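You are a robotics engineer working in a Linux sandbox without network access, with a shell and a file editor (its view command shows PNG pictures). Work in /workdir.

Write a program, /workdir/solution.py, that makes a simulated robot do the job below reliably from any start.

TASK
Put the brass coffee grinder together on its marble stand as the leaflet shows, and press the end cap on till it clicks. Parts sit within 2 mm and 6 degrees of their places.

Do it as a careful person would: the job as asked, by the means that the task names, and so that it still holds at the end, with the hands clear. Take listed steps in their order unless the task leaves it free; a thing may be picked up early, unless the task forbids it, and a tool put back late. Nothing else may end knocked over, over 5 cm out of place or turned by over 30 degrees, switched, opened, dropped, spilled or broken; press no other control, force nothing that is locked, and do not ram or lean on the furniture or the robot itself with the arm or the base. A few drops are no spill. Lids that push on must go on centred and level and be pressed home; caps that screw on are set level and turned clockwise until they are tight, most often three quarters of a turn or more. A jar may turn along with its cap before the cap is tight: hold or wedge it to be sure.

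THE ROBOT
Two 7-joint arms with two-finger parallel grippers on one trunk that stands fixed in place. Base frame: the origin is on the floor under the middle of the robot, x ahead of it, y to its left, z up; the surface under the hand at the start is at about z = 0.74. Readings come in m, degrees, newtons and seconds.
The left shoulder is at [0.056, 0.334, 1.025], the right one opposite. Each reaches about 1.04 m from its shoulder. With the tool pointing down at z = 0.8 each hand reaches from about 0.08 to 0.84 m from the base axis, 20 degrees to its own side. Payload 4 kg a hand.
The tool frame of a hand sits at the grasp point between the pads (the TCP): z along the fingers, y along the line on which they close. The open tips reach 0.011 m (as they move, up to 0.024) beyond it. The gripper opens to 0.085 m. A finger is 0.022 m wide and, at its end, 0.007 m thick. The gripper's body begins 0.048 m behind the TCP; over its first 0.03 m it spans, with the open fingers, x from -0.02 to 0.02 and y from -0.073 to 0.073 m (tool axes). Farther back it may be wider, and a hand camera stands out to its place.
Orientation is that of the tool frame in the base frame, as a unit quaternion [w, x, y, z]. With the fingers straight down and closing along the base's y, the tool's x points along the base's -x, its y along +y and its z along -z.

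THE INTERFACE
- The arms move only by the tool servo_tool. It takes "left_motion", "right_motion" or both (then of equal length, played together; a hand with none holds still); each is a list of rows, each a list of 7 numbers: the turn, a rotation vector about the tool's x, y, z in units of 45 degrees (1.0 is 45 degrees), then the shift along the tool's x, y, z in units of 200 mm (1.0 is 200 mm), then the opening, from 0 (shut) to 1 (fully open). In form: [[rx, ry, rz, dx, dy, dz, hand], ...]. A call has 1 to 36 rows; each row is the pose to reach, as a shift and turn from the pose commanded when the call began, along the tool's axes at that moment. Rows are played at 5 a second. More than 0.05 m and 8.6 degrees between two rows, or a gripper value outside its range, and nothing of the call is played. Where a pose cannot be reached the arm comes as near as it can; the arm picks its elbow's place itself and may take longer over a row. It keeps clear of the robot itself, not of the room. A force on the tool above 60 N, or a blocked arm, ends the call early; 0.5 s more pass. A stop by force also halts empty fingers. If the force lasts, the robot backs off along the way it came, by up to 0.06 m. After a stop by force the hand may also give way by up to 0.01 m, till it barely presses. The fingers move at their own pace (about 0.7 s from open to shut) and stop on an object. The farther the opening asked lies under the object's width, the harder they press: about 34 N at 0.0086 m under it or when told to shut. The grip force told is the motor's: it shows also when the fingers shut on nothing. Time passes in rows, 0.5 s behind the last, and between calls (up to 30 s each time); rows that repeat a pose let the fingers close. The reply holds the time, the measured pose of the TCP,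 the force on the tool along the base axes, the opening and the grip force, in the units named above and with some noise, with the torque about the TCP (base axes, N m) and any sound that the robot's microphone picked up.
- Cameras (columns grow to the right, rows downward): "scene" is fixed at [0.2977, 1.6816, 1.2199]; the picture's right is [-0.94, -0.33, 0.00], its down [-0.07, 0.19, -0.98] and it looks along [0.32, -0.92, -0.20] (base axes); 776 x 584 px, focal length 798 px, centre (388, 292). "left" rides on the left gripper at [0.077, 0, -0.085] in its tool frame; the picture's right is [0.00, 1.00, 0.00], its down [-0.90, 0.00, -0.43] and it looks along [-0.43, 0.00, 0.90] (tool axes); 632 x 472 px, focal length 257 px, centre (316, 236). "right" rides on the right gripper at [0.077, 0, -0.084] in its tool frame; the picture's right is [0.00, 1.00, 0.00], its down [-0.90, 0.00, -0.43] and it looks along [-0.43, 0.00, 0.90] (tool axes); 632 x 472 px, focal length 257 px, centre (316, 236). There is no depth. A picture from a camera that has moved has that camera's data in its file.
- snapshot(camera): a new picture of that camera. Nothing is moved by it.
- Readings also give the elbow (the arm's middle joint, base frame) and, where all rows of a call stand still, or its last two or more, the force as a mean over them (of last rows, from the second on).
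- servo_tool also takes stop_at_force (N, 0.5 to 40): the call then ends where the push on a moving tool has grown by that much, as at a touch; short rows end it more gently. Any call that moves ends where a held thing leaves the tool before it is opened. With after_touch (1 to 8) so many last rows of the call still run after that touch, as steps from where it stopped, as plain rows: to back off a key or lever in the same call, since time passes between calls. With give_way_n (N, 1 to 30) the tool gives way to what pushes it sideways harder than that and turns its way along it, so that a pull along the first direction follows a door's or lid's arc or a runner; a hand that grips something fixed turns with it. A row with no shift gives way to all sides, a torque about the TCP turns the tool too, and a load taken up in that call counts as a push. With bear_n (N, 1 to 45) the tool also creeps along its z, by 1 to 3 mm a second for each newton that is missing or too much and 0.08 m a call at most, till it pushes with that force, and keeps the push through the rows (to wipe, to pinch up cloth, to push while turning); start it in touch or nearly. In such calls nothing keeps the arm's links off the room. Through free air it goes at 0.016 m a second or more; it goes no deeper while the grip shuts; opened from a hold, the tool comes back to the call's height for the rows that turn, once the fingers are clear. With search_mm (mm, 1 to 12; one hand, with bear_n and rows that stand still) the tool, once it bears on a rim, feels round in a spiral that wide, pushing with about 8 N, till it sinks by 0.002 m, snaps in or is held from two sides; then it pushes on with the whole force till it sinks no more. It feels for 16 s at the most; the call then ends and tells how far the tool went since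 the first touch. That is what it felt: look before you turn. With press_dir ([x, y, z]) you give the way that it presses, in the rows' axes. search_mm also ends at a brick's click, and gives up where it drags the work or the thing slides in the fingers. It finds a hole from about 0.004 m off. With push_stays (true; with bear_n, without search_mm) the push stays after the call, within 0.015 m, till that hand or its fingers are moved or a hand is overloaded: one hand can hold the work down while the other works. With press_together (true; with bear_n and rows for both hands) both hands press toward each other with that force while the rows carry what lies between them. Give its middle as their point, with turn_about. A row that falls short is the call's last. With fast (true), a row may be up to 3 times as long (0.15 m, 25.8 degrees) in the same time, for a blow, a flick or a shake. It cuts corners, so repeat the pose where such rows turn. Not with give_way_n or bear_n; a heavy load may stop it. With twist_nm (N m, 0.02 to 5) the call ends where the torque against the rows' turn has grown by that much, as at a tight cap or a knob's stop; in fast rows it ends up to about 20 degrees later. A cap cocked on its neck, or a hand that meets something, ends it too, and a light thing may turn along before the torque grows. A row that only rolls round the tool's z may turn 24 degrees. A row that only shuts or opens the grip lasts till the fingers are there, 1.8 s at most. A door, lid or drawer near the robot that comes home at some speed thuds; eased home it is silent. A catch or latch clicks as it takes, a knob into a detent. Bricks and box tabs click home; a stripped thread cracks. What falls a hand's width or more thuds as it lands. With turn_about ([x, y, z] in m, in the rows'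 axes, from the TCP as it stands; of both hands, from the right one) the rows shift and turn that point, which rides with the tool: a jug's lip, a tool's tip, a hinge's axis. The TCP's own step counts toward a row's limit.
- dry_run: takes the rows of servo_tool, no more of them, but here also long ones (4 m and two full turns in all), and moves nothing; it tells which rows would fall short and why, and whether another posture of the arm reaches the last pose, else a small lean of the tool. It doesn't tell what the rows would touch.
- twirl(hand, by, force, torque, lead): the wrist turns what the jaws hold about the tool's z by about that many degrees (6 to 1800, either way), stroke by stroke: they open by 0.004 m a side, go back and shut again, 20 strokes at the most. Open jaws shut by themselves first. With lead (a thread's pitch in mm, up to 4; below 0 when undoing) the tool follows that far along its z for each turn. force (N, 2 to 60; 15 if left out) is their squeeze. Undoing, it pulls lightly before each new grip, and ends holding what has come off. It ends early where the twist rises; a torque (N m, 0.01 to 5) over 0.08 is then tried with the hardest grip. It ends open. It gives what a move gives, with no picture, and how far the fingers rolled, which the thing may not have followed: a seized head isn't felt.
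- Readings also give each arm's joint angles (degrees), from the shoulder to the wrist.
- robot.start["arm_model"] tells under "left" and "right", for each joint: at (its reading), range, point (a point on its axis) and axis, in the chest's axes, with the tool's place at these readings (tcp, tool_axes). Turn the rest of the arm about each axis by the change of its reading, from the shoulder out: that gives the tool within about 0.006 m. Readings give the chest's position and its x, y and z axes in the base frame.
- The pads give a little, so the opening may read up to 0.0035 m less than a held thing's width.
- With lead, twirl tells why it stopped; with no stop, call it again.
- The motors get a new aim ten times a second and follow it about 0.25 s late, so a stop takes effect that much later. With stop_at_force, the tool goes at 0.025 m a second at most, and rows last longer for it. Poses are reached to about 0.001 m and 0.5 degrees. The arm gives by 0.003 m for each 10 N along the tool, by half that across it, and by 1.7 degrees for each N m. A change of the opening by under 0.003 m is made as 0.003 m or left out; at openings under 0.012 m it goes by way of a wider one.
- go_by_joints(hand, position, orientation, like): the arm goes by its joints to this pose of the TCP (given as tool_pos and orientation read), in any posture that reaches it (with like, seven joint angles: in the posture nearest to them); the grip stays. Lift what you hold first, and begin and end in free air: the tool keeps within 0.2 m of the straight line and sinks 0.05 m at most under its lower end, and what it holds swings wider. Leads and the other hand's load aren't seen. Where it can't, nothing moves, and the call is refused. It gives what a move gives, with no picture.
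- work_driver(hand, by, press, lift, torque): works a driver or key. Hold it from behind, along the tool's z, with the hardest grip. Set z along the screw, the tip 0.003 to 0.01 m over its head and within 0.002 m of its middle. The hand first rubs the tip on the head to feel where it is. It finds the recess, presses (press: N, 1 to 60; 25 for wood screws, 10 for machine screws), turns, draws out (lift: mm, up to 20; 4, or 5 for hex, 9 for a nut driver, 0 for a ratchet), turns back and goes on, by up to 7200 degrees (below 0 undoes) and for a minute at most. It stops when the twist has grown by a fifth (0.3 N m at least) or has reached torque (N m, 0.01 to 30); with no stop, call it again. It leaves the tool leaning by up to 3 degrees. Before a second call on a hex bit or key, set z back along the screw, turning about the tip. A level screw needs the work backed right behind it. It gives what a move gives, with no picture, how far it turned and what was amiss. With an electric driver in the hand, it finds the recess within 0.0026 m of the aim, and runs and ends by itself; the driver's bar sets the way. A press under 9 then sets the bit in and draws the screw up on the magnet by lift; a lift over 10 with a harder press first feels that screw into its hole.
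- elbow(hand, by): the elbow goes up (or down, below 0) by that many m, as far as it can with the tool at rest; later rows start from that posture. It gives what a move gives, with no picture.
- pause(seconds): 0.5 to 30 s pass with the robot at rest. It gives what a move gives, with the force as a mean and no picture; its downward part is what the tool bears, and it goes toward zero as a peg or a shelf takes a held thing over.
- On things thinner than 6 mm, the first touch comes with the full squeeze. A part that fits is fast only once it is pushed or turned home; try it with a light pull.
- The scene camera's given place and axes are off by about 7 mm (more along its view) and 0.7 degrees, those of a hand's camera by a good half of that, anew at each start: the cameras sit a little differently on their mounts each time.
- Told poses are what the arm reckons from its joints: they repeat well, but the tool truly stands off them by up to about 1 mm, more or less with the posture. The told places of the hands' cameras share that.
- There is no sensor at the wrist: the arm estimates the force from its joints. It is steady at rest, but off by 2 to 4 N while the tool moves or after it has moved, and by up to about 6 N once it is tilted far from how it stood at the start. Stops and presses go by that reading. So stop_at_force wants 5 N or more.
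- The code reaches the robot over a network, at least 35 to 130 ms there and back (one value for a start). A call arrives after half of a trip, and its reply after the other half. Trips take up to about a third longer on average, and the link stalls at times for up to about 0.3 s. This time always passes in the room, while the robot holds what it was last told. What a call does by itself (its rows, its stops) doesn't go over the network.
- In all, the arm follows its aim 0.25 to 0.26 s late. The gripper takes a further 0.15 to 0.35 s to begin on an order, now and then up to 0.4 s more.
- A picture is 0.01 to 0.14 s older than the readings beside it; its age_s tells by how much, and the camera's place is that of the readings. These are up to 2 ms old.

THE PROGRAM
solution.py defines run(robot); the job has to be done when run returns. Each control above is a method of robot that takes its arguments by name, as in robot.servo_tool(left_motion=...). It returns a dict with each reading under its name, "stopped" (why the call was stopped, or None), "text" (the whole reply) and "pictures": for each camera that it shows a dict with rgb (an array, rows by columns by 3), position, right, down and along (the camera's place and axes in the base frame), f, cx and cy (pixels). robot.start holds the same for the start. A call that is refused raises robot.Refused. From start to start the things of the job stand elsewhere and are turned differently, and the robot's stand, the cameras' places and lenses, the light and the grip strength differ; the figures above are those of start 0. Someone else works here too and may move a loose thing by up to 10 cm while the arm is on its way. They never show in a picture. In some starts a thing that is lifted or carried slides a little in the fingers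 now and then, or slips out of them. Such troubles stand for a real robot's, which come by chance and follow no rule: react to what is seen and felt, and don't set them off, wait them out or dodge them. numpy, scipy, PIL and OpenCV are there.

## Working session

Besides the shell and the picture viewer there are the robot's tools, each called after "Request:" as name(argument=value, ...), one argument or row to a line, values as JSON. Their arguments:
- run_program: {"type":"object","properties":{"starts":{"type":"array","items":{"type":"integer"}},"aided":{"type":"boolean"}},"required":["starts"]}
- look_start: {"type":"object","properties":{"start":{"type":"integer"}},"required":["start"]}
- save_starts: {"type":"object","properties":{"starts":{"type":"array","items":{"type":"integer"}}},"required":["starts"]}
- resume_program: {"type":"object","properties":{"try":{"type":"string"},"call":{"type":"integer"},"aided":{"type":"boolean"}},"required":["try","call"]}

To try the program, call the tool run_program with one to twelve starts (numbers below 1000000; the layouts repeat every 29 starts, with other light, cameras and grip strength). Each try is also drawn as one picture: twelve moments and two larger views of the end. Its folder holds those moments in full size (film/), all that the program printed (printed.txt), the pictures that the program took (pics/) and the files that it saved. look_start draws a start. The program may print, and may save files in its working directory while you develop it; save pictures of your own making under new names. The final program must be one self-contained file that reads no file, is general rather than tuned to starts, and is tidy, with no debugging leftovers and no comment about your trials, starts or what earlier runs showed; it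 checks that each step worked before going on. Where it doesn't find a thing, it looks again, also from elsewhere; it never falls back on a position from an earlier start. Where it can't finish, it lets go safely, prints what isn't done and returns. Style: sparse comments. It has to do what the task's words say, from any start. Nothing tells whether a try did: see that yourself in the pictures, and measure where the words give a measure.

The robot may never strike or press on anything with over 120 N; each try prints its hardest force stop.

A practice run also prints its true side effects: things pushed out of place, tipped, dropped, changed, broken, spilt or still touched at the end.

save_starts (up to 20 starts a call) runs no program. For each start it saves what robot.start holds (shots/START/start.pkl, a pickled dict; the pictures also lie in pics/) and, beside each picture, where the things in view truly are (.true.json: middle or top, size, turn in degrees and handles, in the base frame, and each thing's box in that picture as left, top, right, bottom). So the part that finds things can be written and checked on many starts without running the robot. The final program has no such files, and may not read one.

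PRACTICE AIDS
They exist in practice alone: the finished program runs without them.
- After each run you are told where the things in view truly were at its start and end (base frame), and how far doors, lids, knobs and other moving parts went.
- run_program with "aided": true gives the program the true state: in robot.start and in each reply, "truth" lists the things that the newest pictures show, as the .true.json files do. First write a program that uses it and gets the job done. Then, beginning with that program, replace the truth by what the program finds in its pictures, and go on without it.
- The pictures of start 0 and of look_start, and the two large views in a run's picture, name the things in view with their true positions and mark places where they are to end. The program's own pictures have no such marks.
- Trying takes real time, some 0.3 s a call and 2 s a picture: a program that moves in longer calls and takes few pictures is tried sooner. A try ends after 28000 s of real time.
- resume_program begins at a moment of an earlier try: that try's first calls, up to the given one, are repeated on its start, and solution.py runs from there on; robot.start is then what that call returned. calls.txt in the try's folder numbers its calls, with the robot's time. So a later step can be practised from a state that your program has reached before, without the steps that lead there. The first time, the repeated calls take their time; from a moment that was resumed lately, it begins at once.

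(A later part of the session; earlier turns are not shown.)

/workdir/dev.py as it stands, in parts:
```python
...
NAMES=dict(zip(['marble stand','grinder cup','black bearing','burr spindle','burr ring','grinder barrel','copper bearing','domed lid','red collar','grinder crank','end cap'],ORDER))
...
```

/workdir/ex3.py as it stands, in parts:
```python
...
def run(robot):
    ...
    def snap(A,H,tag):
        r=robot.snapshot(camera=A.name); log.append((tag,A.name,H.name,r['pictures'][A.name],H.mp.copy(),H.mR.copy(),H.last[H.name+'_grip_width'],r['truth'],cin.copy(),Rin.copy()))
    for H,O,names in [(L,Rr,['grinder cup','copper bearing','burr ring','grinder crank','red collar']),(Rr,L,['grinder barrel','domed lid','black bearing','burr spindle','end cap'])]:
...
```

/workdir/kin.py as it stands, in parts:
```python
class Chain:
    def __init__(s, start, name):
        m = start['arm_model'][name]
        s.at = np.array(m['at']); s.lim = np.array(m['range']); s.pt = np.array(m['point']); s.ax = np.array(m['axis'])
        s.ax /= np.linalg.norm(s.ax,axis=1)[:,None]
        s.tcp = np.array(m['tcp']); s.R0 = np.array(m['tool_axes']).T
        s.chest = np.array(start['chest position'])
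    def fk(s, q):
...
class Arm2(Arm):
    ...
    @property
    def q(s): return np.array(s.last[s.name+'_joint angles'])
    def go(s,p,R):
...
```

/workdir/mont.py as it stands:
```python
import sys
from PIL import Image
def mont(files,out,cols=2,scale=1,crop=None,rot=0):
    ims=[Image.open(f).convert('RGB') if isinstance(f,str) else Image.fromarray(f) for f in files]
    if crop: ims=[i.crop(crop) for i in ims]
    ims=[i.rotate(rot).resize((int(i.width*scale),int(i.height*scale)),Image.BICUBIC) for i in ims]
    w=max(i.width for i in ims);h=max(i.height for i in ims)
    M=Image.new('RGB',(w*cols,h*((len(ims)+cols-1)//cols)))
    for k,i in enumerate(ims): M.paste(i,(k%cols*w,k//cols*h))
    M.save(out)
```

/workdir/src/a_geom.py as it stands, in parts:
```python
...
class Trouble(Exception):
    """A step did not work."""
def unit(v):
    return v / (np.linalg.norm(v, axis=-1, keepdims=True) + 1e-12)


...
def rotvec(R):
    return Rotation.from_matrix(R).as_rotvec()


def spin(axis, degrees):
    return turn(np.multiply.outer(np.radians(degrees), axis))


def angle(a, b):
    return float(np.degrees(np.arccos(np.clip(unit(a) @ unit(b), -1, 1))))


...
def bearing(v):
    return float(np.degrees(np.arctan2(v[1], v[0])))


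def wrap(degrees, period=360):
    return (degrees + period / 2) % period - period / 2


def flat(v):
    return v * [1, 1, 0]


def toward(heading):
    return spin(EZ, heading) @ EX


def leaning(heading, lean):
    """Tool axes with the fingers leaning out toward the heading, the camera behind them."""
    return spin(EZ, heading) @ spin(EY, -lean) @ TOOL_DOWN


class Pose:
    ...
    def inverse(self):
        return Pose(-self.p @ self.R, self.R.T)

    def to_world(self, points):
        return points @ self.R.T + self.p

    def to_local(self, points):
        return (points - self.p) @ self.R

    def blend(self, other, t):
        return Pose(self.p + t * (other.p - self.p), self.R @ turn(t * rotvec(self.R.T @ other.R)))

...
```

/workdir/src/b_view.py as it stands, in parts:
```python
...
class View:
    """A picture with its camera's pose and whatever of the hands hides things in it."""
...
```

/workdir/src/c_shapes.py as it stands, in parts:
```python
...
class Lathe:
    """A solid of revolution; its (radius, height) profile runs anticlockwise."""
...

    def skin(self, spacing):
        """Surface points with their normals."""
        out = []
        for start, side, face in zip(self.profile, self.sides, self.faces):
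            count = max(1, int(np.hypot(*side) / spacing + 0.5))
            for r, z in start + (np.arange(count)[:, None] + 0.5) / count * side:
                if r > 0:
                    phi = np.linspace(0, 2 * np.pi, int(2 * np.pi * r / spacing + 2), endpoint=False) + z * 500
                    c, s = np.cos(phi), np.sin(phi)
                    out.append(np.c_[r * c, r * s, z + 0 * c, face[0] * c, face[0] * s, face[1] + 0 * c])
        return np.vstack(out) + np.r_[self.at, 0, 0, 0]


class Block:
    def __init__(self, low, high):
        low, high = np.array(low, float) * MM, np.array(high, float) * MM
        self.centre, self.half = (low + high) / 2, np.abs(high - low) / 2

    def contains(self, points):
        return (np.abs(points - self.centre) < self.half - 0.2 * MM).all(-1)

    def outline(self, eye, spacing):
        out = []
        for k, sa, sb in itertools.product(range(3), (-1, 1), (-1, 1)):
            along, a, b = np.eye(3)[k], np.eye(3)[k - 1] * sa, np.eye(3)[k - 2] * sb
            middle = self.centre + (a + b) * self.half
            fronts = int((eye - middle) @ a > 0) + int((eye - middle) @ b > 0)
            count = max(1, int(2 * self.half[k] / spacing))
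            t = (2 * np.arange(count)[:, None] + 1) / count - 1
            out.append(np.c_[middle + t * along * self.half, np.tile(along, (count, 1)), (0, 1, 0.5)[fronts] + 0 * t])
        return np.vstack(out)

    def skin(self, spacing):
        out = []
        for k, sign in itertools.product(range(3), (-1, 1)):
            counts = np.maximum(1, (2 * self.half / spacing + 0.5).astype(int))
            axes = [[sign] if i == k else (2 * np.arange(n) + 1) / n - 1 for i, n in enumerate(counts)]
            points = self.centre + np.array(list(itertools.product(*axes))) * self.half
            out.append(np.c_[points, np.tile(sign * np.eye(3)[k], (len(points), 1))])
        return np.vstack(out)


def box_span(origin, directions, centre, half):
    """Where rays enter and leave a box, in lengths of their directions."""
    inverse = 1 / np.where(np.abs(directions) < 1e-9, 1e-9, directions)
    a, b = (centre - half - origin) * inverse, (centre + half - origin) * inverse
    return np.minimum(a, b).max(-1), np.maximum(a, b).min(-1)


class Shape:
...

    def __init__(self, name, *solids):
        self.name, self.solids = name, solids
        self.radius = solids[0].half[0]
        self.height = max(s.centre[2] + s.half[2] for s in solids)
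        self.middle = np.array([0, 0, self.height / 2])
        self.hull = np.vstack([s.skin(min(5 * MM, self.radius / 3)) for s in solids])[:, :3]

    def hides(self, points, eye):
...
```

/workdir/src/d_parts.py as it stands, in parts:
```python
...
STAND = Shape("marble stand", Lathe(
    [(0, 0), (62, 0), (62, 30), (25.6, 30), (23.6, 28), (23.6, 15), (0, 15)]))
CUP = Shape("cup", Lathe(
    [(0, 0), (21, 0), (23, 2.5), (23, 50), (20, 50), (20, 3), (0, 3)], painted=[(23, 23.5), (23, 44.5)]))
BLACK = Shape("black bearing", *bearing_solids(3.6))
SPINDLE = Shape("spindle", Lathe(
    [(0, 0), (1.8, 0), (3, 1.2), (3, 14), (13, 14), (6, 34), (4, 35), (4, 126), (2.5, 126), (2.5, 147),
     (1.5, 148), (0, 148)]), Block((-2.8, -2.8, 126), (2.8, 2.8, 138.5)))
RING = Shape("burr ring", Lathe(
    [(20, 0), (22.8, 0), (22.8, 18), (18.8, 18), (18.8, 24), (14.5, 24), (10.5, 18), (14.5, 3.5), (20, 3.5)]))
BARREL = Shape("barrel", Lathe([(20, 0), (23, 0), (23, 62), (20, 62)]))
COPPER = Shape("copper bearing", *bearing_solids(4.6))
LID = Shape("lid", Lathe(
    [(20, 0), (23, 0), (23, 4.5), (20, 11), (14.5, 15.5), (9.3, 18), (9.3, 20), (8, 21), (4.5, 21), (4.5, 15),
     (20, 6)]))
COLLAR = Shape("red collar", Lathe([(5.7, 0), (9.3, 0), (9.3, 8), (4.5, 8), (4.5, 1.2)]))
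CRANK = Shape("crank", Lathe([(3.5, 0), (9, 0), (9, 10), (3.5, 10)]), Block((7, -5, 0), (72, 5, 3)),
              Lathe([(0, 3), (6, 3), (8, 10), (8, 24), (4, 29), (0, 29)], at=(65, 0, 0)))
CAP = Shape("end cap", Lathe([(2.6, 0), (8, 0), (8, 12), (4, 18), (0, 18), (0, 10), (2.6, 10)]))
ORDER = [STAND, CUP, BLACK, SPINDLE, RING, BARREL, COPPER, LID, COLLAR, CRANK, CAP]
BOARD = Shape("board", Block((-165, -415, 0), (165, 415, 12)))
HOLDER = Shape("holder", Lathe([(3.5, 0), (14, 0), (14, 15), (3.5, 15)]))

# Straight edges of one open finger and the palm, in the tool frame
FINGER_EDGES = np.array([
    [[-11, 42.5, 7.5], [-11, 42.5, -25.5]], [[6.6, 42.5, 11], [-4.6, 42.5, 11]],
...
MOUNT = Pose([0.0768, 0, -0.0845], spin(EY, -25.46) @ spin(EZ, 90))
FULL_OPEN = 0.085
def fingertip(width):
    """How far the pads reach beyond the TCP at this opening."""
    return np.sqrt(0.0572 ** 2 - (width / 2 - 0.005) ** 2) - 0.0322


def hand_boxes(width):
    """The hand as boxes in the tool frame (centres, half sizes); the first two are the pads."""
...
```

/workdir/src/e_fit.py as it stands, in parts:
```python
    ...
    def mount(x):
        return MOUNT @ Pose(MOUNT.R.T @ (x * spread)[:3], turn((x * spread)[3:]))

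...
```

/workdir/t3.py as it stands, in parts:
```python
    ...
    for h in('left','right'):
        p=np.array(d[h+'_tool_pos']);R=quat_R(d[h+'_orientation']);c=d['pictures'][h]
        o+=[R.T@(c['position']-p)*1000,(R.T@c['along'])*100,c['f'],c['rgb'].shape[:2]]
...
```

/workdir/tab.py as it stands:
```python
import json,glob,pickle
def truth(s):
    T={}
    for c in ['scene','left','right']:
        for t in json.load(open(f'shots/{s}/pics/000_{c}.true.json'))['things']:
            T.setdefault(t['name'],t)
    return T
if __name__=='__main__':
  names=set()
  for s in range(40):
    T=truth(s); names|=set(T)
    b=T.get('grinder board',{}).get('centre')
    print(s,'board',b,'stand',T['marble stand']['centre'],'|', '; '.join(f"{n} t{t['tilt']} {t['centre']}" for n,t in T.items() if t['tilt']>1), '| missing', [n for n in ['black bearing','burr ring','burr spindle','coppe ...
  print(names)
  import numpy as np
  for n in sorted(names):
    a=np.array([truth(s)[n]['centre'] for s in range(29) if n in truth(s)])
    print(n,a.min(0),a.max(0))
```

View /tmp/a.png

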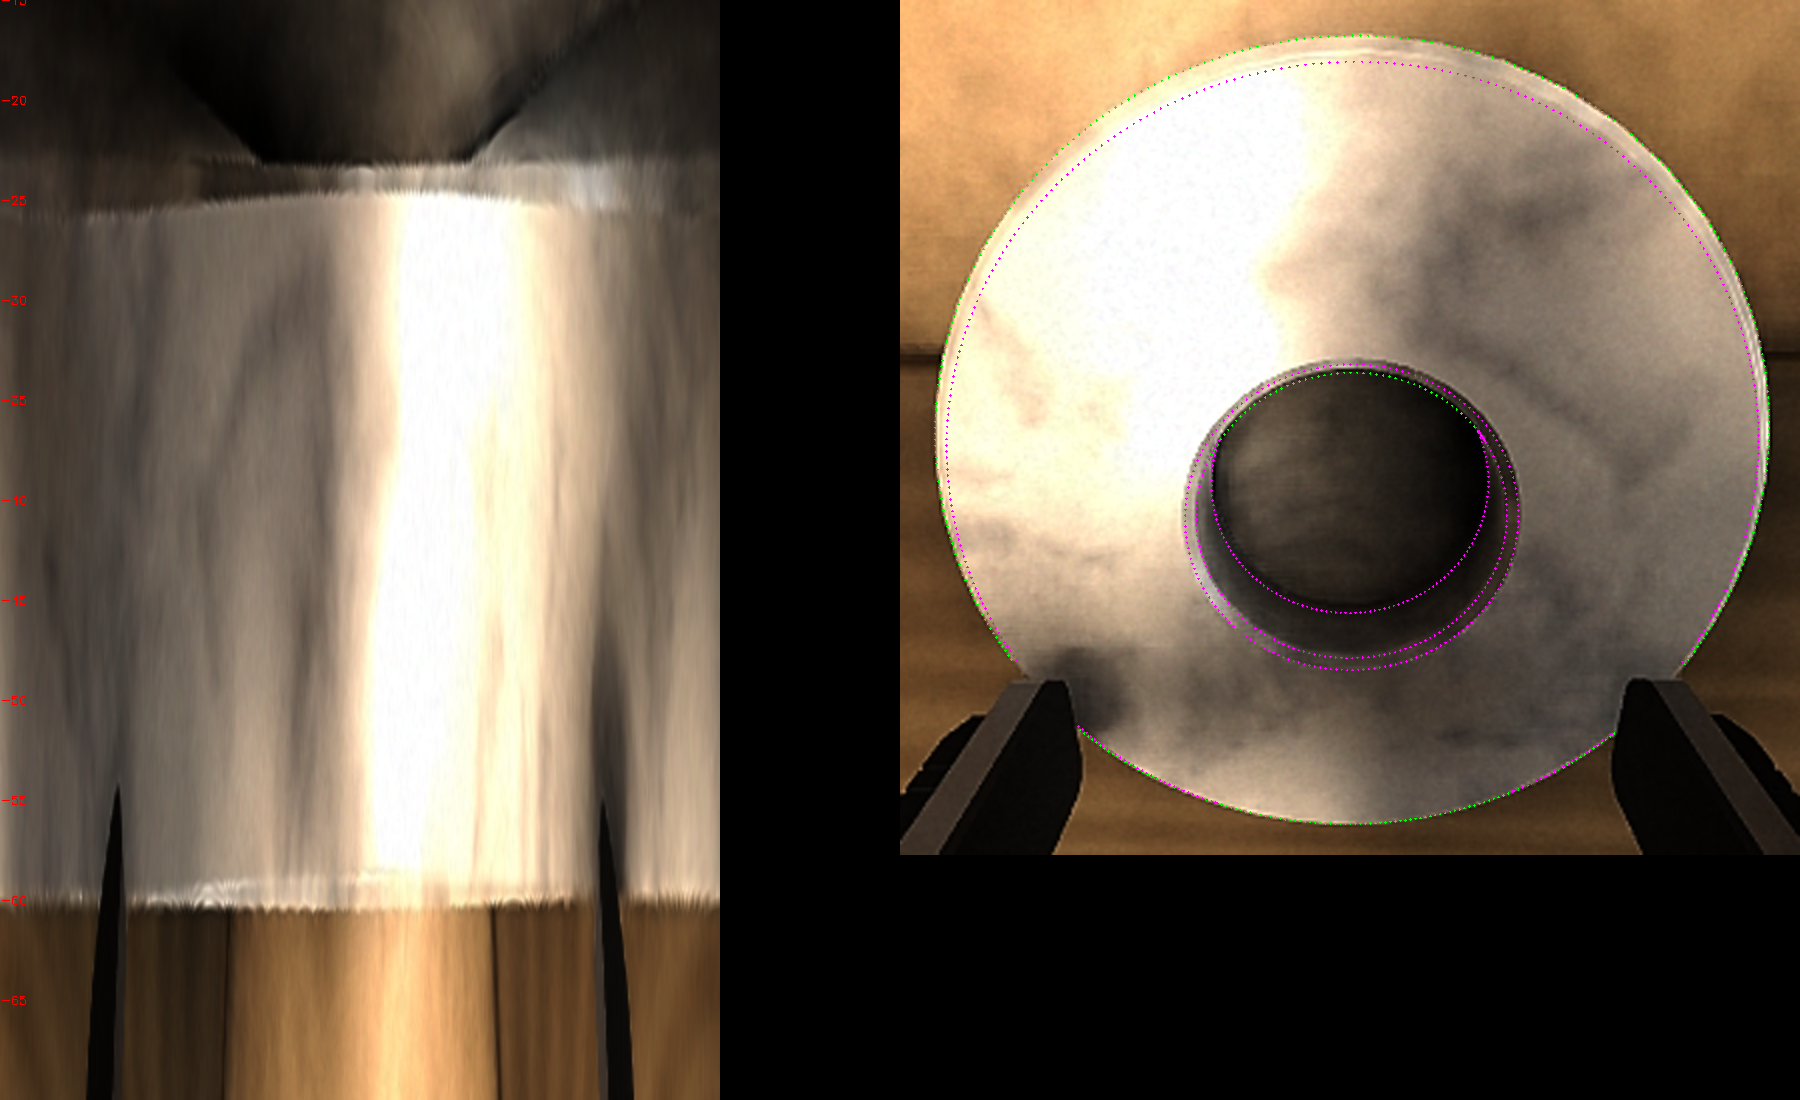

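```bash
cd /workdir; python - <<'E'
s=open('src/d_parts.py').read()
s=s.replace("[(0, 0), (62, 0), (62, 30), (25.6, 30), (23.6, 28), (23.6, 15), (0, 15)]","[(0, 0), (62, 0), (62, 27), (59.5, 30), (25.3, 30), (23.4, 28), (23.4, 14.5), (0, 14.5)]")
s=s.replace("Lathe([(2.6, 0), (8, 0), (8, 12), (4, 18)","Lathe([(2.6, 0), (7.8, 0), (7.8, 12), (4, 18)")
s=s.replace("Lathe([(3.5, 0), (14, 0), (14, 15), (3.5, 15)])","Lathe([(3.5, 0), (16, 0), (16, 15), (3.5, 15)])")
s=s.replace("Block((-165, -415, 0), (165, 415, 12)))","Block((-165, -415, 0), (165, 415, 12)), spacing=12)")
open('src/d_parts.py','w').write(s)
s=open('src/c_shapes.py').read()
s=s.replace('''    def __init__(self, name, *solids):''','''    def __init__(self, name, *solids, spacing=4):''')
s=s.replace('''        self.hull = np.vstack([s.skin(min(5 * MM, self.radius / 3)) for s in solids])[:, :3]
''','''        self.hull = np.vstack([s.hull(spacing * MM) for s in solids])
        self.boxes = np.array([s.centre for s in solids]), np.array([s.half for s in solids])
''')
a=s.index('    def skin(self, spacing):\n        """Surface'); b=s.index('class Block')
s=s[:a]+'''    def hull(self, spacing):
        """Points on the outer faces and rims."""
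        out = []
        for start, side, face in zip(self.profile, self.sides, self.faces):
            steps = np.linspace(0, 1, int(np.hypot(*side) / spacing + 2))[:, None]
            for r, z in start + steps * side if face[0] > -0.01 else []:
                phi = np.linspace(0, 2 * np.pi, int(2 * np.pi * r / spacing + 4), endpoint=False)
                out.append(np.c_[r * np.cos(phi), r * np.sin(phi), z + 0 * phi])
        return np.unique(np.vstack(out).round(6), axis=0) + self.at


'''+s[b:]
a=s.index('    def skin(self, spacing):'); b=s.index('def box_span')
s=s[:a]+'''    def hull(self, spacing):
        return box_edges(self.centre, self.half, spacing)


def box_edges(centre, half, spacing):
    """Points along the edges of a box."""
    out = []
    for k in range(3):
        spans = [np.linspace(-1, 1, int(2 * half[k] / spacing + 2)) if i == k else (-1, 1) for i in range(3)]
        out.append(np.array(list(itertools.product(*spans))))
    return centre + half * np.vstack(out)


def box_gap(points, centres, halves, far=0.05):
    """The least distance between points and boxes, negative inside, and no more than far."""
    low, high = (centres - halves).min(0) - far, (centres + halves).max(0) + far
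    d = np.abs(points[((points > low) & (points < high)).all(1), None] - centres) - halves
    depth = d.max(2)
    d = d[depth < min(far, max(0, depth.min(initial=far)) * 1.8 + 1e-9)]
    return (np.linalg.norm(np.maximum(d, 0), axis=1) + np.minimum(d.max(1), 0)).min(initial=far)


'''+s[b:]
open('src/c_shapes.py','w').write(s)
E
cat > src/f_arm.py <<'E'
# The arms

class Chain:
    """An arm's kinematics, for many postures at once."""

    def __init__(self, start, name):
        model, chest = start["arm_model"][name], Pose(start["chest position"], np.transpose(start["chest axes"]))
        self.zero, self.limits = np.array(model["at"]), np.array(model["range"])
        self.points, self.axes = chest.to_world(np.array(model["point"])), unit(np.array(model["axis"])) @ chest.R.T
        self.tool = chest @ Pose(model["tcp"], np.transpose(model["tool_axes"]))
        self.shoulder = self.points[1]

    def forward(self, q):
        """Tool places and axes, and each joint's point and axis."""
        R, shift, points, axes = np.tile(np.eye(3), (len(q), 1, 1)), 0, [], []
        for point, axis, change in zip(self.points, self.axes, (q - self.zero).T):
            points.append(R @ point + shift)
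            axes.append(R @ axis)
            R = R @ spin(axis, change)
            shift = points[-1] - R @ point
        return R @ self.tool.p + shift, R @ self.tool.R, np.stack(points, 1), np.stack(axes, 1)

    def refine(self, p, R, q, rounds=25):
        """Postures near q that reach the poses with the third joint kept, and whether they do."""
        q, free = np.array(q, float), [0, 1, 3, 4, 5, 6]
        misses, active = np.ones(len(q)), np.arange(len(q))
        for _ in range(rounds):
            at, axes_at, points, axes = self.forward(q[active])
            error = np.c_[p[active] - at, 0.3 * rotvec(R[active] @ axes_at.transpose(0, 2, 1))]
            misses[active] = np.linalg.norm(error, axis=1)
            go_on = misses[active] > 0.3 * MM
            J = np.concatenate([np.cross(axes, at[:, None] - points), 0.3 * axes], 2)[go_on][:, free]
            active = active[go_on]
            if not len(active):
                break
            step = np.linalg.solve(J @ J.transpose(0, 2, 1) + 2e-4 * np.eye(6), J @ error[go_on, :, None])[..., 0]
            q[np.ix_(active, free)] += np.degrees(step / np.maximum(1, np.abs(step).max(1, keepdims=True) / 0.6))
        return q, misses < MM

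    def strain(self, q):
        """A cost that grows near joint limits and singular postures."""
        room = np.minimum(q - self.limits[:, 0], self.limits[:, 1] - q)
        room[:, 5] = np.minimum(room[:, 5], np.abs(q[:, 5]) - 3)
        room[:, 3] -= 6
        return np.where(room.min(1) > 5, (np.maximum(0, 30 - room) ** 2).sum(1) / 400, np.inf)

    def solve(self, poses, side, now):
        """For each pose the easiest posture to get to from now, and its cost."""
        swivels = np.array([-25, -55, 5])
        p = np.repeat([pose.p for pose in poses], len(swivels), 0)
        R = np.repeat([pose.R for pose in poses], len(swivels), 0)
        out = p - 0.31 * R[:, :, 2] - self.shoulder
        radial = side * np.degrees(np.arctan2(out[:, 1], out[:, 0]))
        heading = side * np.degrees(np.arctan2(-R[:, 0, 1], R[:, 1, 1]))
        q = np.tile([0.0, 35, 0, 80, 0, 60, 0], (len(p), 1))
        q[:, 2] = np.tile(swivels, len(poses))
        q[:, 0], q[:, 6] = -radial - 0.5 * q[:, 2], wrap(180 + radial - heading)
        q, reached = self.refine(p, R, q)
        flipped = wrap(q[:, 5]) < 0
        q[flipped, 4:] = q[flipped, 4:] * [1, -1, 1] + [180, 0, 180]
        if flipped.any():
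            q[flipped], reached[flipped] = self.refine(p[flipped], R[flipped], q[flipped], 8)
        q = wrap(q)
        cost = self.strain(q) + np.abs(q[:, 2] - swivels[0]) / 80 + np.abs(q - now).max(1) / 150
        cost += np.maximum(0, np.abs(q[:, 4]) - 100) / 60
        cost = np.where(reached & (q[:, 1] > -30), cost, np.inf).reshape(len(poses), -1)
        best = cost.argmin(1) + len(swivels) * np.arange(len(poses))
        return q[best], cost.min(1)

    def follow(self, q, poses):
        """The postures that carry on from q through the poses, or None."""
        path = [q]
        for pose in poses:
            q, reached = self.refine(pose.p[None], pose.R[None], path[-1][None])
            if not reached[0] or np.isinf(self.strain(q)[0]) or np.abs(q[0] - path[-1]).max() > 70:
                return None
            path.append(q[0])
        return path[1:]


class Arm:
    def __init__(self, start, name):
        self.name, self.side = name, 1 if name == "left" else -1
        self.chain, self.mount = Chain(start, name), MOUNT
        self.opening = FULL_OPEN
        self.held, self.in_hand = None, None
        self.read(start)

    def read(self, reply):
        w, x, y, z = reply[self.name + "_orientation"]
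        self.tool = Pose(reply[self.name + "_tool_pos"], Rotation.from_quat([x, y, z, w]).as_matrix())
        self.q = np.array(reply[self.name + "_joint angles"], float)
        self.width = reply[self.name + "_grip_width"]
        self.force = np.array(reply[self.name + "_contact_force"], float)

    def solve(self, poses):
        return self.chain.solve(poses, self.side, self.q)

    def rows(self, path, step, hold):
        """Servo rows along straight lines through the poses."""
        rows, last, back = [], self.tool, self.tool.inverse()
        for pose in path:
            turned = np.degrees(np.linalg.norm(rotvec(last.R.T @ pose.R)))
            count = int(max(np.linalg.norm(pose.p - last.p) / step, turned / 7.5)) + 1
            for k in range(1, count + 1):
                local = back @ last.blend(pose, k / count)
                rows.append([*np.degrees(rotvec(local.R)) / 45, *local.p / 0.2, self.opening / FULL_OPEN])
            last = pose
        return np.array(rows + rows[-1:] * hold).tolist()

    def links(self, q):
        """Points along the middle of the forearm and wrist."""
        joints = self.chain.forward(np.atleast_2d(q))[2]
        t = np.linspace(0, 1, 5)[:, None, None]
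        return np.vstack([joints[:, 3] + t * (joints[:, 5] - joints[:, 3]),
                          joints[:, 5] + t * (joints[:, 6] - joints[:, 5])]).transpose(1, 0, 2)
E
cat > t8.py <<'E'
from dev import *
st=start(1)
for h in ('left','right'):
    A=Arm(st,h)
    for p in ([0.55,0,0.8],[0.68,0,0.98],[0.49,0.1,0.98],[0.78,0.4*A.side,0.78],[0.46,0.1*A.side,0.78]):
        hs=np.arange(-180,180,15); ls=(-60,-30,0,15,30,45,70)
        P=[Pose(p,leaning(A.side*hh,l)) for l in ls for hh in hs]
        t=time.time(); q,c=A.chain.solve(P,A.side,np.array([20,40,-25,80,0,60,-110])); dt=time.time()-t
        if h=='left':
            print(p,dt); print('    ',' '.join('%4d'%x for x in hs))
            for l,r in zip(ls,c.reshape(len(ls),-1)): print('%4d'%l,' '.join('   .' if np.isinf(x) else '%4.1f'%x for x in r))
        else: print(np.isfinite(c).sum(),dt)
print([len(s.hull) for s in ORDER+[BOARD,HOLDER]])
E
python t8.py
```

```text
[0.55, 0, 0.8] 0.028160572052001953
     -180 -165 -150 -135 -120 -105  -90  -75  -60  -45  -30  -15    0   15   30   45   60   75   90  105  120  135  150  165
 -60  1.7  0.9  0.6  0.6  0.7    .    .    .    .    .    .    .    .    .    .  1.8  1.6  1.6  1.7  3.1  2.8  4.8  4.1  2.7
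 -30  0.5  0.5  0.4  0.4  0.3  0.3  0.5  1.7    .    .    .    .  3.9  1.9  1.6  1.5  1.4  1.4  1.3  1.3  1.0  1.0  1.1  0.6
   0  0.4  0.3  0.2  0.2  0.2  0.2  0.2  0.5  0.7  1.8  2.1  1.7  1.6  1.5  1.4  1.3  1.2  1.1  1.0  0.9  0.8  0.7  0.6  0.5
  15  0.5  0.4  0.3  0.2  0.1  0.1  0.1  0.2  0.6  1.0  1.7  1.6  1.5  1.4  1.3  1.2  1.1  1.0  1.0  0.9  0.8  0.7  0.6  0.6
  30  2.7  0.7  0.4  0.3  0.2  0.2  0.2  0.7  1.2  1.9  1.7  1.3  1.2  1.2  1.1  1.1  1.0  1.0  1.2  2.2    .    .    .    .
  45    .    .  1.3  0.3  0.3  0.3  0.3  0.9  1.6  2.6  2.3  1.6  1.1  1.0  1.0  1.0  1.0  1.6    .    .    .    .    .    .
  70    .    .    .  1.6  0.4  0.5  0.6  0.8  1.8  3.6    .  2.5  1.4  1.0  1.0  1.4  1.8    .    .    .    .    .    .    .
[0.68, 0, 0.98] 0.045673370361328125
     -180 -165 -150 -135 -120 -105  -90  -75  -60  -45  -30  -15    0   15   30   45   60   75   90  105  120  135  150  165
 -60  0.8  0.6  0.6  0.7    .    .    .    .    .    .    .    .    .    .    .    .    .  1.4  1.4  1.5  1.6  2.4  1.9  1.2
 -30  0.3  0.3  0.3  0.6    .    .    .    .    .    .    .    .    .    .    .    .    .  1.9  1.2  1.1  1.0  0.8  0.6  0.5
   0    .    .    .    .    .    .    .    .    .    .    .    .    .    .    .    .    .    .    .    .    .    .    .    .
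  15    .    .    .    .    .    .  0.7  0.3  0.4  1.1  2.9  2.0  1.7  1.6  1.7  3.2    .    .    .    .    .    .    .    .
  30    .    .    .    .    .  1.0  0.2  0.2  0.2  0.6  2.1  1.7  1.5  1.4  1.4  1.6    .    .    .    .    .    .    .    .
  45    .    .    .    .    .  0.5  0.2  0.2  0.2  1.0  1.9  1.5  1.3  1.3  1.3  1.3    .    .    .    .    .    .    .    .
  70    .    .    .    .    .  0.3  0.4  0.5  0.8  1.8  3.0  1.7  1.4  1.1  1.1  1.5    .    .    .    .    .    .    .    .
[0.49, 0.1, 0.98] 0.020674943923950195
     -180 -165 -150 -135 -120 -105  -90  -75  -60  -45  -30  -15    0   15   30   45   60   75   90  105  120  135  150  165
 -60  2.4  1.0  0.5  0.5  0.7  1.2    .    .    .    .    .    .    .    .    .  2.0  1.6  1.6  1.6  1.9  3.2    .    .    .
 -30  0.3  0.3  0.3  0.3  0.3  0.3  0.6  1.1  1.8  3.1    .    .  2.8  2.1  1.7  1.5  1.5  1.4  1.3  1.2  1.1  1.1  1.0  0.5
   0  0.5  0.4  0.3  0.2  0.1  0.1  0.1  0.2  0.6  1.3  2.5  2.1  1.7  1.6  1.5  1.4  1.3  1.2  1.1  1.0  0.9  0.8  0.7  0.6
  15  0.5  0.4  0.3  0.3  0.2  0.1  0.1  0.1  0.3  0.9  2.4  1.8  1.6  1.5  1.4  1.3  1.2  1.1  1.0  0.9  0.9  0.8  0.8  0.6
  30  1.6  0.9  0.5  0.3  0.3  0.2  0.2  0.2  0.2  0.5  2.2  1.7  1.4  1.3  1.2  1.2  1.1  1.1  1.3  1.8  2.2  2.7    .    .
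  45    .    .  1.1  0.4  0.3  0.3  0.3  0.4  0.9  2.3  3.8  2.4  1.7  1.2  1.1  1.1  1.1  1.5  2.2    .    .    .    .    .
  70    .    .    .  1.0  0.4  0.4  0.5  1.0    .    .    .    .    .  1.6  1.0  1.3  1.5  2.5    .    .    .    .    .    .
[0.78, 0.4, 0.78] 0.03772115707397461
     -180 -165 -150 -135 -120 -105  -90  -75  -60  -45  -30  -15    0   15   30   45   60   75   90  105  120  135  150  165
 -60  3.6  2.2  1.4  1.0  0.6  0.6    .    .    .    .    .    .    .    .    .    .    .    .    .    .  1.5  1.6  2.1  3.3
 -30  0.9  0.5  0.4  0.4  0.4  0.4  1.4    .    .    .    .    .    .    .    .    .    .    .    .  1.7  1.3  1.2  1.1  1.0
   0  1.8  1.7  1.6  1.5  1.5  1.5  1.5  1.5  1.5  1.5  1.5  2.2    .  4.0  2.9  2.7  2.6  2.5  2.4  2.3  2.2  2.1  2.0  1.9
  15    .    .    .    .    .    .    .  0.8  0.3  0.3  0.3  0.7  2.2  1.9  1.6  1.5  1.4  1.4  2.0    .    .    .    .    .
  30    .    .    .    .    .    .    .  0.7  0.3  0.3  0.3  0.8  1.4  1.6  1.4  1.3  1.3  1.3  2.2    .    .    .    .    .
  45    .    .    .    .    .    .    .  1.0  0.3  0.4  0.9  1.4  2.2  1.6  1.3  1.1  1.2  1.2    .    .    .    .    .    .
  70    .    .    .    .    .    .    .    .  0.4  0.5  0.8  1.7  4.2  3.1  1.6  1.3  1.1  1.1    .    .    .    .    .    .
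[0.46, 0.1, 0.78] 0.02035999298095703
     -180 -165 -150 -135 -120 -105  -90  -75  -60  -45  -30  -15    0   15   30   45   60   75   90  105  120  135  150  165
 -60    .    .    .  1.2  0.8  0.7  1.0  2.2    .    .    .    .    .  2.9  1.8  1.7  1.7  1.7  2.4  2.8    .    .    .    .
 -30  1.6  1.0  0.6  0.4  0.4  0.6  0.6  0.8  1.2  2.1  2.3  2.1  1.7  1.7  1.6  1.6  1.5  1.5  1.7  2.1  2.5  2.8  2.9  2.5
   0  0.4  0.3  0.2  0.2  0.2  0.2  0.2  0.6  0.6  1.3  2.0  1.7  1.6  1.5  1.4  1.3  1.2  1.1  1.0  0.9  0.8  0.7  0.6  0.5
  15  0.5  0.4  0.3  0.2  0.2  0.2  0.4  0.8  1.3  1.9  2.0  1.9  1.5  1.3  1.2  1.1  1.0  1.0  0.9  0.8  0.8  0.7  0.6  0.6
  30  0.5  0.5  0.4  0.4  0.3  0.3  0.7  1.4  2.4  3.3  3.3  2.6  1.9  1.3  1.0  1.0  0.9  0.9  0.9  0.8  0.8  0.7  0.6  0.6
  45  0.9  0.5  0.4  0.4  0.4  0.4  0.7  1.7    .    .    .    .    .  1.6  0.9  0.9  0.9  0.9  0.9  1.2  1.6  1.8  1.8  1.5
  70    .    .  1.3  0.5  0.5  0.5  0.7  1.4    .    .    .    .    .  1.5  0.9  1.0  1.3  1.5  2.5    .    .    .    .    .
131 0.02695775032043457
65 0.044406890869140625
114 0.02878427505493164
90 0.03810000419616699
139 0.020381927490234375
[2444, 823, 522, 548, 552, 750, 526, 369, 109, 359, 140, 412, 277]
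```

```bash
cd /workdir; python - <<'E'
s=open('src/d_parts.py').read()
s=s.replace("Block((-165, -415, 0), (165, 415, 12)), spacing=12)","Block((-165, -415, 0), (165, 415, 12)))")
s=s.replace('''
# Straight edges of one''','''TABLE = 0.74


class Step:
    """How a part is taken and where it goes. Lengths in mm; seat and entry count from the stand's foot.

    band: the stretch of its axis that can be gripped; lowest: how far down the pads may reach
    when it is seated; entry: the height of its foot when it first meets the guide; drop: how far
    over its seat it is let go; period: after how many degrees it looks the same.
    """

    def __init__(self, part, width, band, lowest, guide, seat, entry, drop=0.5, period=0, lean=30):
        self.part, self.guide, self.period, self.lean = part, guide, period, lean
        self.width, self.band, self.lowest = width * MM, np.array(band) * MM, lowest * MM
        self.seat, self.entry, self.drop = seat * MM, entry * MM, drop * MM
        self.wide = min(FULL_OPEN, self.width + 0.026)


STEPS = [
    Step(CUP, 46, (22, 50), 19, STAND, 14.5, 30),
    Step(BLACK, 46, (6, 12), 4.5, CUP, 58.5, 64.5, drop=2),
    Step(SPINDLE, 8, (70, 110), 60, BLACK, 60.5, 74.5, period=90, lean=45),
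    Step(RING, 46, (0, 18), 1.5, BLACK, 70.5, 74.5),
    Step(BARREL, 46, (20, 58), 10, RING, 88.5, 94.5, lean=45),
    Step(COPPER, 46, (6, 12), 4.5, SPINDLE, 144.5, 208.5, drop=2),
    Step(LID, 46, (0, 4.5), 1, SPINDLE, 156.5, 208.5),
    Step(COLLAR, 18.6, (0, 8), 1, SPINDLE, 177.5, 208.5),
    Step(CRANK, 18, (0, 10), 1, SPINDLE, 186.5, 208.5, period=360),
    Step(CAP, 15.6, (0, 12), 2, SPINDLE, 198.5, 208.5, lean=0)]

# Straight edges of one''')
open('src/d_parts.py','w').write(s)
E
cat > src/g_rig.py <<'E'
CORNERS = np.array(list(itertools.product((-1, 1), repeat=3)))
HEADINGS = np.arange(-180, 180, 15)


class Rig:
    """Both arms, and what is known of the things they move among."""

    def __init__(self, robot):
        self.robot = robot
        self.arms = [Arm(robot.start, name) for name in ("left", "right")]
        self.things = {}
        self.clutter = np.zeros((0, 3))

    def other(self, arm):
        return self.arms[arm is self.arms[0]]

    def call(self, control, **arguments):
        try:
            reply = getattr(self.robot, control)(**arguments)
        except self.robot.Refused as refusal:
            raise Trouble(f"{control} was refused: {refusal}")
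        for arm in self.arms:
            arm.read(reply)
        return reply

    def check_hold(self, arm):
        if arm.held and arm.width < arm.held.width - 0.005:
            step, arm.held = arm.held, None
            self.things.pop(step.part, None)
            raise Trouble(f"the {step.part.name} slipped out of the fingers")

    def finish(self, arm, reply):
        """Ends a move through free air, which nothing should have stopped."""
        if reply["stopped"]:
            self.call("pause", seconds=1.0)
        self.check_hold(arm)
        if reply["stopped"]:
            raise Trouble(f"the {arm.name} arm was stopped: {reply['stopped']}")

    def servo(self, arm, rows, **options):
        return self.call("servo_tool", **{arm.name + "_motion": rows}, **options)

    def move(self, arm, *path, step=0.03):
        path = list(path)
        while len(arm.rows(path, step, 1)) > 36:
            self.move(arm, path.pop(0) if len(path) > 1 else arm.tool.blend(path[0], 0.5), step=step)
        self.finish(arm, self.servo(arm, arm.rows(path, step, 1)))

    def feel(self, arm, goal, force=6, step=0.003):
        """Goes straight to the goal or to a touch; returns the way that was left."""
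        step = max(step, np.linalg.norm(goal.p - arm.tool.p) / 33)
        reply = self.servo(arm, arm.rows([goal], step, 1), stop_at_force=force)
        if reply["stopped"]:
            self.call("pause", seconds=0.6)
        self.check_hold(arm)
        return np.linalg.norm(goal.p - arm.tool.p)

    def grip(self, arm, opening):
        arm.opening = min(opening, FULL_OPEN)
        self.servo(arm, [[0.0] * 6 + [arm.opening / FULL_OPEN]] * 3)

    def look(self, arm):
        picture = self.robot.snapshot(camera=arm.name)["pictures"][arm.name]
        return View(picture, arm.tool @ arm.mount, [(a.tool, a.width) for a in self.arms])

    def floor(self, points):
        if BOARD not in self.things:
            return np.full(np.shape(points)[:-1], TABLE + BOARD.height)
        inside = np.abs(self.things[BOARD].to_local(points)[..., :2]) < BOARD.boxes[1][0, :2]
        return TABLE + BOARD.height * inside.all(-1)

    def obstacles(self, *but):
        hulls = [pose.to_world(shape.hull) for shape, pose in self.things.items() if shape not in but]
        return np.vstack(hulls + [self.clutter])

    def occluders(self, *but):
        return [(shape, pose) for shape, pose in self.things.items() if shape not in but + (BOARD,)]

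    def gap(self, tool, width, points, load=None, far=0.03):
        """How near a hand, or its load, comes to the points or to the surface below."""
        centres, halves = hand_boxes(width)
        halves[4:] += 3 * MM
        bodies = [(tool, centres, halves)] + ([(tool @ load[1], *load[0].boxes)] if load else [])
        least = far
        for pose, centres, halves in bodies:
            corners = pose.to_world(centres[:, None] + halves[:, None] * CORNERS)
            least = min(least, box_gap(pose.to_local(points), centres, halves, far),
                        (corners[..., 2] - self.floor(corners)).min() + 1.3 * MM)
        return least

    def hand_points(self, tool, width):
        return tool.to_world(np.vstack([box_edges(*box, 0.02) for box in zip(*hand_boxes(width))]))

    def apart(self, arm, q, other_q, margin=0.14):
        """Whether the forearms and wrists keep clear of each other."""
        mine, theirs = arm.links(q).reshape(-1, 1, 3), self.other(arm).links(other_q).reshape(-1, 3)
        return np.linalg.norm(mine - theirs, axis=2).min() > margin

    def route(self, arm, goal, posture, mind_other=True):
        """A clear way to the goal: up, across by the joints, and down."""
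        other, points = self.other(arm), self.obstacles()
        if mind_other:
            points = np.vstack([points, self.hand_points(other.tool, other.width)])
        load = (arm.held.part, arm.in_hand) if arm.held else None
        width = arm.width if arm.held else max(arm.width, arm.opening)

        def gap(tool):
            return self.gap(tool, width, points, load)

        def raised(tool, q, level, inward):
            rise = max(0.0, level - tool.p[2])
            high = tool + rise * (EZ + inward * unit(flat(arm.chain.shoulder - tool.p)))
            postures = arm.chain.follow(q, [high])
            margin = min(0.012, gap(tool) - 3 * MM)
            if postures and all(gap(tool.blend(high, t)) > margin for t in np.linspace(0, 1, int(rise / 0.02) + 2)):
                return high, postures[0]
            return None, None

        low = min(arm.tool.p[2], goal.p[2])
        for level, inward in itertools.product(low + np.arange(0, 0.36, 0.04), (0, 0.6)):
            start, q_start = raised(arm.tool, arm.q, level, inward)
            end, q_end = raised(goal, posture, level, inward)
            if start is None or end is None:
                continue
            sweep = np.linspace(q_start, q_end, int(np.abs(q_end - q_start) @ [4, 3, 3, 3, 2, 2, 1] / 8) + 3)
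            tools = [Pose(p, R) for p, R in zip(*arm.chain.forward(sweep)[:2])]
            near = np.array([min(np.linalg.norm(t.p - e.p) for e in (start, end)) for t in tools])
            margins = np.minimum(0.025, min(gap(start), gap(end)) - 4 * MM + 0.2 * near)
            if all(gap(t) > m for t, m in zip(tools, margins)) and (not mind_other or self.apart(arm, sweep, other.q)):
                return start, end, q_end
        return None

    def travel(self, arm, goal, posture=None, may_park=True):
        """Takes a hand through free air to the goal, clearing the other one away if need be."""
        if posture is None:
            (posture,), (cost,) = arm.solve([goal])
            if np.isinf(cost):
                raise Trouble(f"the {arm.name} arm cannot reach there")
        route = self.route(arm, goal, posture)
        if route is None and may_park:
            self.park(self.other(arm), may_park=False)
            route = self.route(arm, goal, posture)
        if route is None:
            raise Trouble(f"the {arm.name} arm has no clear way")
        start, end, q_end = route
        if np.linalg.norm(start.p - arm.tool.p) > 2 * MM or (not arm.held and abs(arm.width - arm.opening) > 0.004):
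            self.move(arm, start, step=0.04)
        if np.abs(q_end - arm.q).max() > 8:
            self.swing_to(arm, end, q_end)
        if np.linalg.norm(goal.p - arm.tool.p) > 2 * MM or angle(goal.axis, arm.tool.axis) > 1:
            self.move(arm, goal, step=0.04)

    def swing_to(self, arm, goal, posture):
        x, y, z, w = Rotation.from_matrix(goal.R).as_quat().tolist()
        try:
            reply = self.call("go_by_joints", hand=arm.name, position=goal.p.tolist(), orientation=[w, x, y, z],
                              like=posture.tolist())
        except Trouble:
            sweep = np.linspace(arm.q, posture, int(np.abs(posture - arm.q).max() / 15) + 2)[1:]
            self.move(arm, *[Pose(p, R) for p, R in zip(*arm.chain.forward(sweep)[:2])])
        else:
            self.finish(arm, reply)

    def park(self, arm, may_park=True):
        self.travel(arm, Pose([0.42, 0.42 * arm.side, 1.06], leaning(-80 * arm.side, 0)), may_park=may_park)

    def vantages(self, arm, target, distances, slants):
        """Tool poses whose camera sees the target, at (elevation, lean) slants, with postures and costs."""
        tools, costs = [], []
        for k, distance in enumerate(distances):
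            for (n, (elevation, lean)), heading in itertools.product(enumerate(slants), HEADINGS):
                R = leaning(heading, lean)
                eye = target - distance * (spin(EZ, heading) @ spin(EY, elevation) @ EX)
                tools.append(Pose(eye - R @ arm.mount.p, R))
                costs.append(0.4 * k + 0.2 * n)
        postures, strain = arm.solve(tools)
        return tools, postures, strain + costs

    def view_from(self, arm, target, distances, slants, across=None, busy=()):
        """Brings a camera to see the target, if asked across a direction and clear of the other hand's work."""
        tools, postures, costs = self.vantages(arm, target, distances, slants)
        if across is not None:
            costs = costs + [3 * (unit(flat(target - t.to_world(arm.mount.p))) @ across) ** 2 for t in tools]
        points = np.vstack([self.obstacles()] + [self.hand_points(tool, width) for tool, width, _ in busy])
        for k in np.argsort(costs)[:np.isfinite(costs).sum()]:
            if (self.gap(tools[k], FULL_OPEN, points) > 0.02
                    and (not busy or self.apart(arm, postures[k], [q for *_, q in busy]))
                    and self.route(arm, tools[k], postures[k], mind_other=False)):
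                arm.opening = FULL_OPEN
                self.travel(arm, tools[k], postures[k])
                return True
        return False
E
cat > src/h_plan.py <<'E'
LEANS = (0, 15, 30, 45, 60, 75, 90, 105, 120, 135, 150, 165, 180, -15, -30, -45, -60, -75, -90, -120, -150)
BACK_OFF = 0.065


def pad_places(step, lean):
    """Places (ahead of the axis, up it) for the tips' middle, with the worth and the depth of each grip."""
    low, high = step.band
    ups = np.arange(low - 0.008, high + 0.0081, max(0.5 * MM, (high - low) / 16))
    places = np.array(list(itertools.product(np.arange(-14, 14.1, 1) * MM, ups)))
    R = leaning(0, lean)[[0, 2]]
    touch = np.stack([0 * places[:, :1] + np.zeros(16), np.linspace(low, high, 16) + 0 * places[:, :1]], -1)
    across, along = np.moveaxis((touch - places[:, None]) @ R[:, [0, 2]], -1, 0)
    margin = np.minimum(0.011 - np.abs(across), np.minimum(-along, 0.035 + along))
    worth = np.minimum(1, np.clip(margin / 0.004, 0, 1).mean(1) * (high - low) / min(high - low, 0.018))
    worth = worth + 0.2 * np.minimum(margin.max(1), 0.009) / 0.009 - np.abs(places[:, 1] - low) * 0.5
    order = np.argsort(-worth)[:(margin.max(1) > 1.2 * MM).sum()]
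    return places[order], worth[order], places[order, 1] - 0.011 * abs(np.sin(np.radians(lean)))


class Planner(Rig):
    """Chooses grasps, and the poses in which a held part is put down."""

    def grasps(self, step, pose, to_seat):
        """Tool poses in the part's frame that keep the hand off the surface, with their costs."""
        centres, halves = hand_boxes(step.width)
        halves[4:] += 3 * MM
        corners = (centres[:, None] + halves[:, None] * CORNERS).reshape(-1, 3) - fingertip(step.width) * EZ
        out = []
        for lean in LEANS:
            places, worth, lowest = pad_places(step, lean)
            if to_seat:
                places, worth = places[lowest >= step.lowest], worth[lowest >= step.lowest]
            for heading in HEADINGS:
                R = leaning(heading, lean)
                if (pose.R @ R)[2, 2] > -0.2:
                    continue
                tips = places[:, :1] * toward(heading) + places[:, 1:] * EZ
                hand = corners @ (pose.R @ R).T
                hand = pose.to_world(tips)[:, None] + hand[hand[:, 2] < hand[:, 2].min() + 0.013]
                free = np.flatnonzero((hand[..., 2] - self.floor(hand)).min(1) > 1.25 * MM)
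                if len(free):
                    k = free[0]
                    cost = 3 * (1.2 - worth[k]) + (abs(lean - step.lean) / 45 + (lean < 0)) * to_seat
                    key = lean, tuple(places[k].round(4)), heading % step.period if step.period else 0
                    out.append((cost, Pose(tips[k] - fingertip(step.width) * R[:, 2], R), key))
        return out

    def can_take(self, step, pose, grasp, points):
        tool, own = pose @ grasp, grasp.to_local(step.part.hull)
        centres, halves = hand_boxes(step.width)
        if box_gap(own, centres[4:], halves[4:]) < 3 * MM or box_gap(own, centres[:4], halves[:4]) < -0.6 * MM:
            return False
        if self.gap(tool, step.width, points) < 2.5 * MM:
            return False
        points = np.vstack([points, pose.to_world(step.part.hull)])
        return all(self.gap(tool + -back * tool.axis, step.wide, points) > 2.5 * MM + back / 8
                   for back in np.linspace(0, BACK_OFF, 4))

    def choose_grasp(self, step, pose, destination):
        """The best hand, grasp and posture for which destination(arm, part in hand) finds a way."""
        grasps = self.grasps(step, pose, destination == self.seating)
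        if not grasps:
            return None
        tools, options = [pose @ grasp for _, grasp, _ in grasps], []
        for arm in self.arms:
            postures, strain = arm.solve(tools)
            options += [(strain[k] + grasps[k][0], k, arm, postures[k]) for k in np.flatnonzero(np.isfinite(strain))]
        points, takeable, ways, best, least = self.obstacles(step.part), {}, {}, None, np.inf
        for cost, k, arm, posture in sorted(options, key=lambda option: option[0]):
            if cost + 0.2 > least:
                break
            _, grasp, key = grasps[k]
            if k not in takeable:
                takeable[k] = self.can_take(step, pose, grasp, points)
            if not takeable[k]:
                continue
            if (arm, key) not in ways:
                ways[arm, key] = destination(arm, step, grasp.inverse())
            way = ways[arm, key]
            if way and cost + way[0] < least:
                near = tools[k] + -BACK_OFF * tools[k].axis
                postures = arm.chain.follow(posture, [near, tools[k] + 0.04 * EZ])
                if postures:
                    best, least = (arm, grasp, near, postures[0]), cost + way[0]
        return best

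    def seat(self, step):
        return self.things[STAND] + step.seat * EZ

    def clear_height(self, step):
        """How far over its seat a part's foot is clear of all that stands on the stand."""
        tip = STEPS[2].seat + SPINDLE.height if STEPS.index(step) > 2 else step.entry
        return tip + 0.012 - step.seat

    def lowering(self, arm, step, in_hand, parts, rise, points, extra=0.0):
        """Of the part's poses, the easiest that the hand can come down to and leave: cost, pose, postures."""
        tools = [part @ in_hand.inverse() for part in parts]
        postures, costs = arm.solve([tool + rise * EZ for tool in tools])
        costs = costs + extra + arm.solve(tools)[1] / 2
        for k in np.argsort(costs)[:np.isfinite(costs).sum()]:
            tool, loose = tools[k], step.width + 0.014
            left = np.vstack([points, parts[k].to_world(step.part.hull)])
            if (all(self.gap(tool + h * EZ, step.width, points) > 0.3 * MM for h in np.linspace(0, rise, 7))
                    and self.gap(tool, loose, points) > 2 * MM
                    and all(self.gap(tool + -b * tool.axis, loose, left) > 2 * MM for b in (0.02, 0.04, BACK_OFF))):
                path = arm.chain.follow(postures[k], [tool + rise / 2 * EZ, tool, tool + -BACK_OFF * tool.axis])
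                if path:
                    return costs[k], parts[k], [postures[k]] + path
        return None

    def seating(self, arm, step, in_hand):
        """A way to bring the held part down on its seat. The crank is to point to the right."""
        seat = self.seat(step) + step.drop * EZ
        if step.period:
            yaws = -90 + np.arange(0, 360, step.period)
        else:
            yaws = HEADINGS - bearing(np.cross(EZ, in_hand.R[1]))
        parts = [Pose(seat.p, spin(EZ, yaw)) for yaw in yaws]
        return self.lowering(arm, step, in_hand, parts, self.clear_height(step) + 0.012, self.obstacles(step.part))

    def free_spots(self, step, near):
        """Level places with room for the hand, the nearest first."""
        spots = np.array([[x, y, 0] for x in np.arange(0.40, 0.76, 0.02) for y in np.arange(-0.44, 0.45, 0.02)])
        spots[:, 2] = self.floor(spots)
        reach = np.abs(step.part.hull[:, :2]).max() + 0.025
        level = np.all([self.floor(spots + reach * toward(h)) == spots[:, 2] for h in range(0, 360, 45)], 0)
        points = self.obstacles(step.part, BOARD)[::5, :2]
        room = np.array([np.linalg.norm(points - spot[:2], axis=1).min() for spot in spots])
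        cost = np.linalg.norm(flat(spots - near), axis=1) + 6 * np.maximum(0, 0.11 - room) + abs(spots[:, 0] - 0.56)
        usable = level & (room > reach + 0.02)
        return spots[usable][np.argsort(cost[usable])]

    def resting(self, arm, step, in_hand, spots):
        """A way to put the held part down on a free spot, as nearly upright as the hand allows."""
        closing, points = unit(flat(in_hand.R[1])), self.obstacles(step.part)
        for tilt in (0, 12, 25, 40, 55, 70, 90):
            for spot in spots:
                parts = []
                for sign in (1, -1)[:1 + (tilt > 0)]:
                    R = spin(closing, sign * tilt)
                    foot = spot + (0.5 * MM - (step.part.hull @ R[2]).min()) * EZ
                    if (R @ in_hand.R.T)[2, 2] < -0.15:
                        parts += [Pose(foot, spin(EZ, yaw) @ R) for yaw in HEADINGS]
                way = parts and self.lowering(arm, step, in_hand, parts, 0.04, points, tilt / 8)
                if way:
                    return way
        return None
E
sed -i 's/\[a-f\]_/[a-z]_/' dev.py
cat > t9.py <<'E'
from dev import *
from tab import truth
class FR:
    class Refused(Exception): pass
    def __init__(s,st): s.start=st
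def tpose(t,sh):
    R=spin(EZ,t['yaw']); c=np.array(t['centre'])
    if t['tilt']>1: return None
    c[2]=t['foot_top_z'][0]
    if sh is CRANK: c-=R@[0.032,0,0]
    return Pose(c,R)
def world(s):
    T=truth(s); P=Planner(FR(start(s)))
    sp=np.array(T['burr spindle']['centre']); P.things[BOARD]=Pose([sp[0]+0.015,sp[1]+0.16,TABLE]); P.things[HOLDER]=Pose([sp[0],sp[1],0.752])
    for n,sh in NAMES.items():
        p=tpose(T[n],sh)
        if p: P.things[sh]=p
    P.things[STAND]=Pose(P.things[STAND].p)
    for a in P.arms: a.q=np.array([20,40,-25,80,0,60,-110.])
    return P
if __name__=='__main__':
  for s in map(int,sys.argv[1:]):
    P=world(s); print('start',s,P.things[STAND].p)
    for step in STEPS:
        if step.part in P.things:
            t=time.time(); b=P.choose_grasp(step,P.things[step.part],P.seating); dt=time.time()-t
            if b:
                arm,g,near,q=b; w=P.seating(arm,step,g.inverse()); tool=w[1]@g.inverse().inverse()
                print(f"{step.part.name:15s} {dt:.1f}s {arm.name:5s} lean {angle(g.axis,-EZ):.0f} tip {(g.to_world(EZ*fingertip(step.width))*1000).round(1)} pick hd {bearing(np.cross(near.R[:,1],EZ)):.0f} q {q.round()} place hd {bearing(np.cross(tool.R[:,1],EZ)):.0f} q {w[2][2].round()} cost {w[0]:.1f}")
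            else: print(step.part.name,'NONE',dt)
        P.things[step.part]=Pose(P.seat(step).p,spin(EZ,-90))
E
python t9.py 1 15 25
```

```text
Traceback (most recent call last):
  File "/workdir/t9.py", line 1, in <module>
    from dev import *
  File "/workdir/dev.py", line 2, in <module>
    for f in sorted(glob.glob('/workdir/src/[a-z]_*.py')): exec(compile(open(f).read(),f,'exec'))
                                                           ~~~~^^^^^^^^^^^^^^^^^^^^^^^^^^^^^^^^^^
  File "/workdir/src/d_parts.py", line 48, in <module>
    Step(CUP, 46, (22, 50), 19, STAND, 14.5, 30),
    ~~~~^^^^^^^^^^^^^^^^^^^^^^^^^^^^^^^^^^^^^^^^
  File "/workdir/src/d_parts.py", line 44, in __init__
    self.wide = min(FULL_OPEN, self.width + 0.026)
                    ^^^^^^^^^
NameError: name 'FULL_OPEN' is not defined
```

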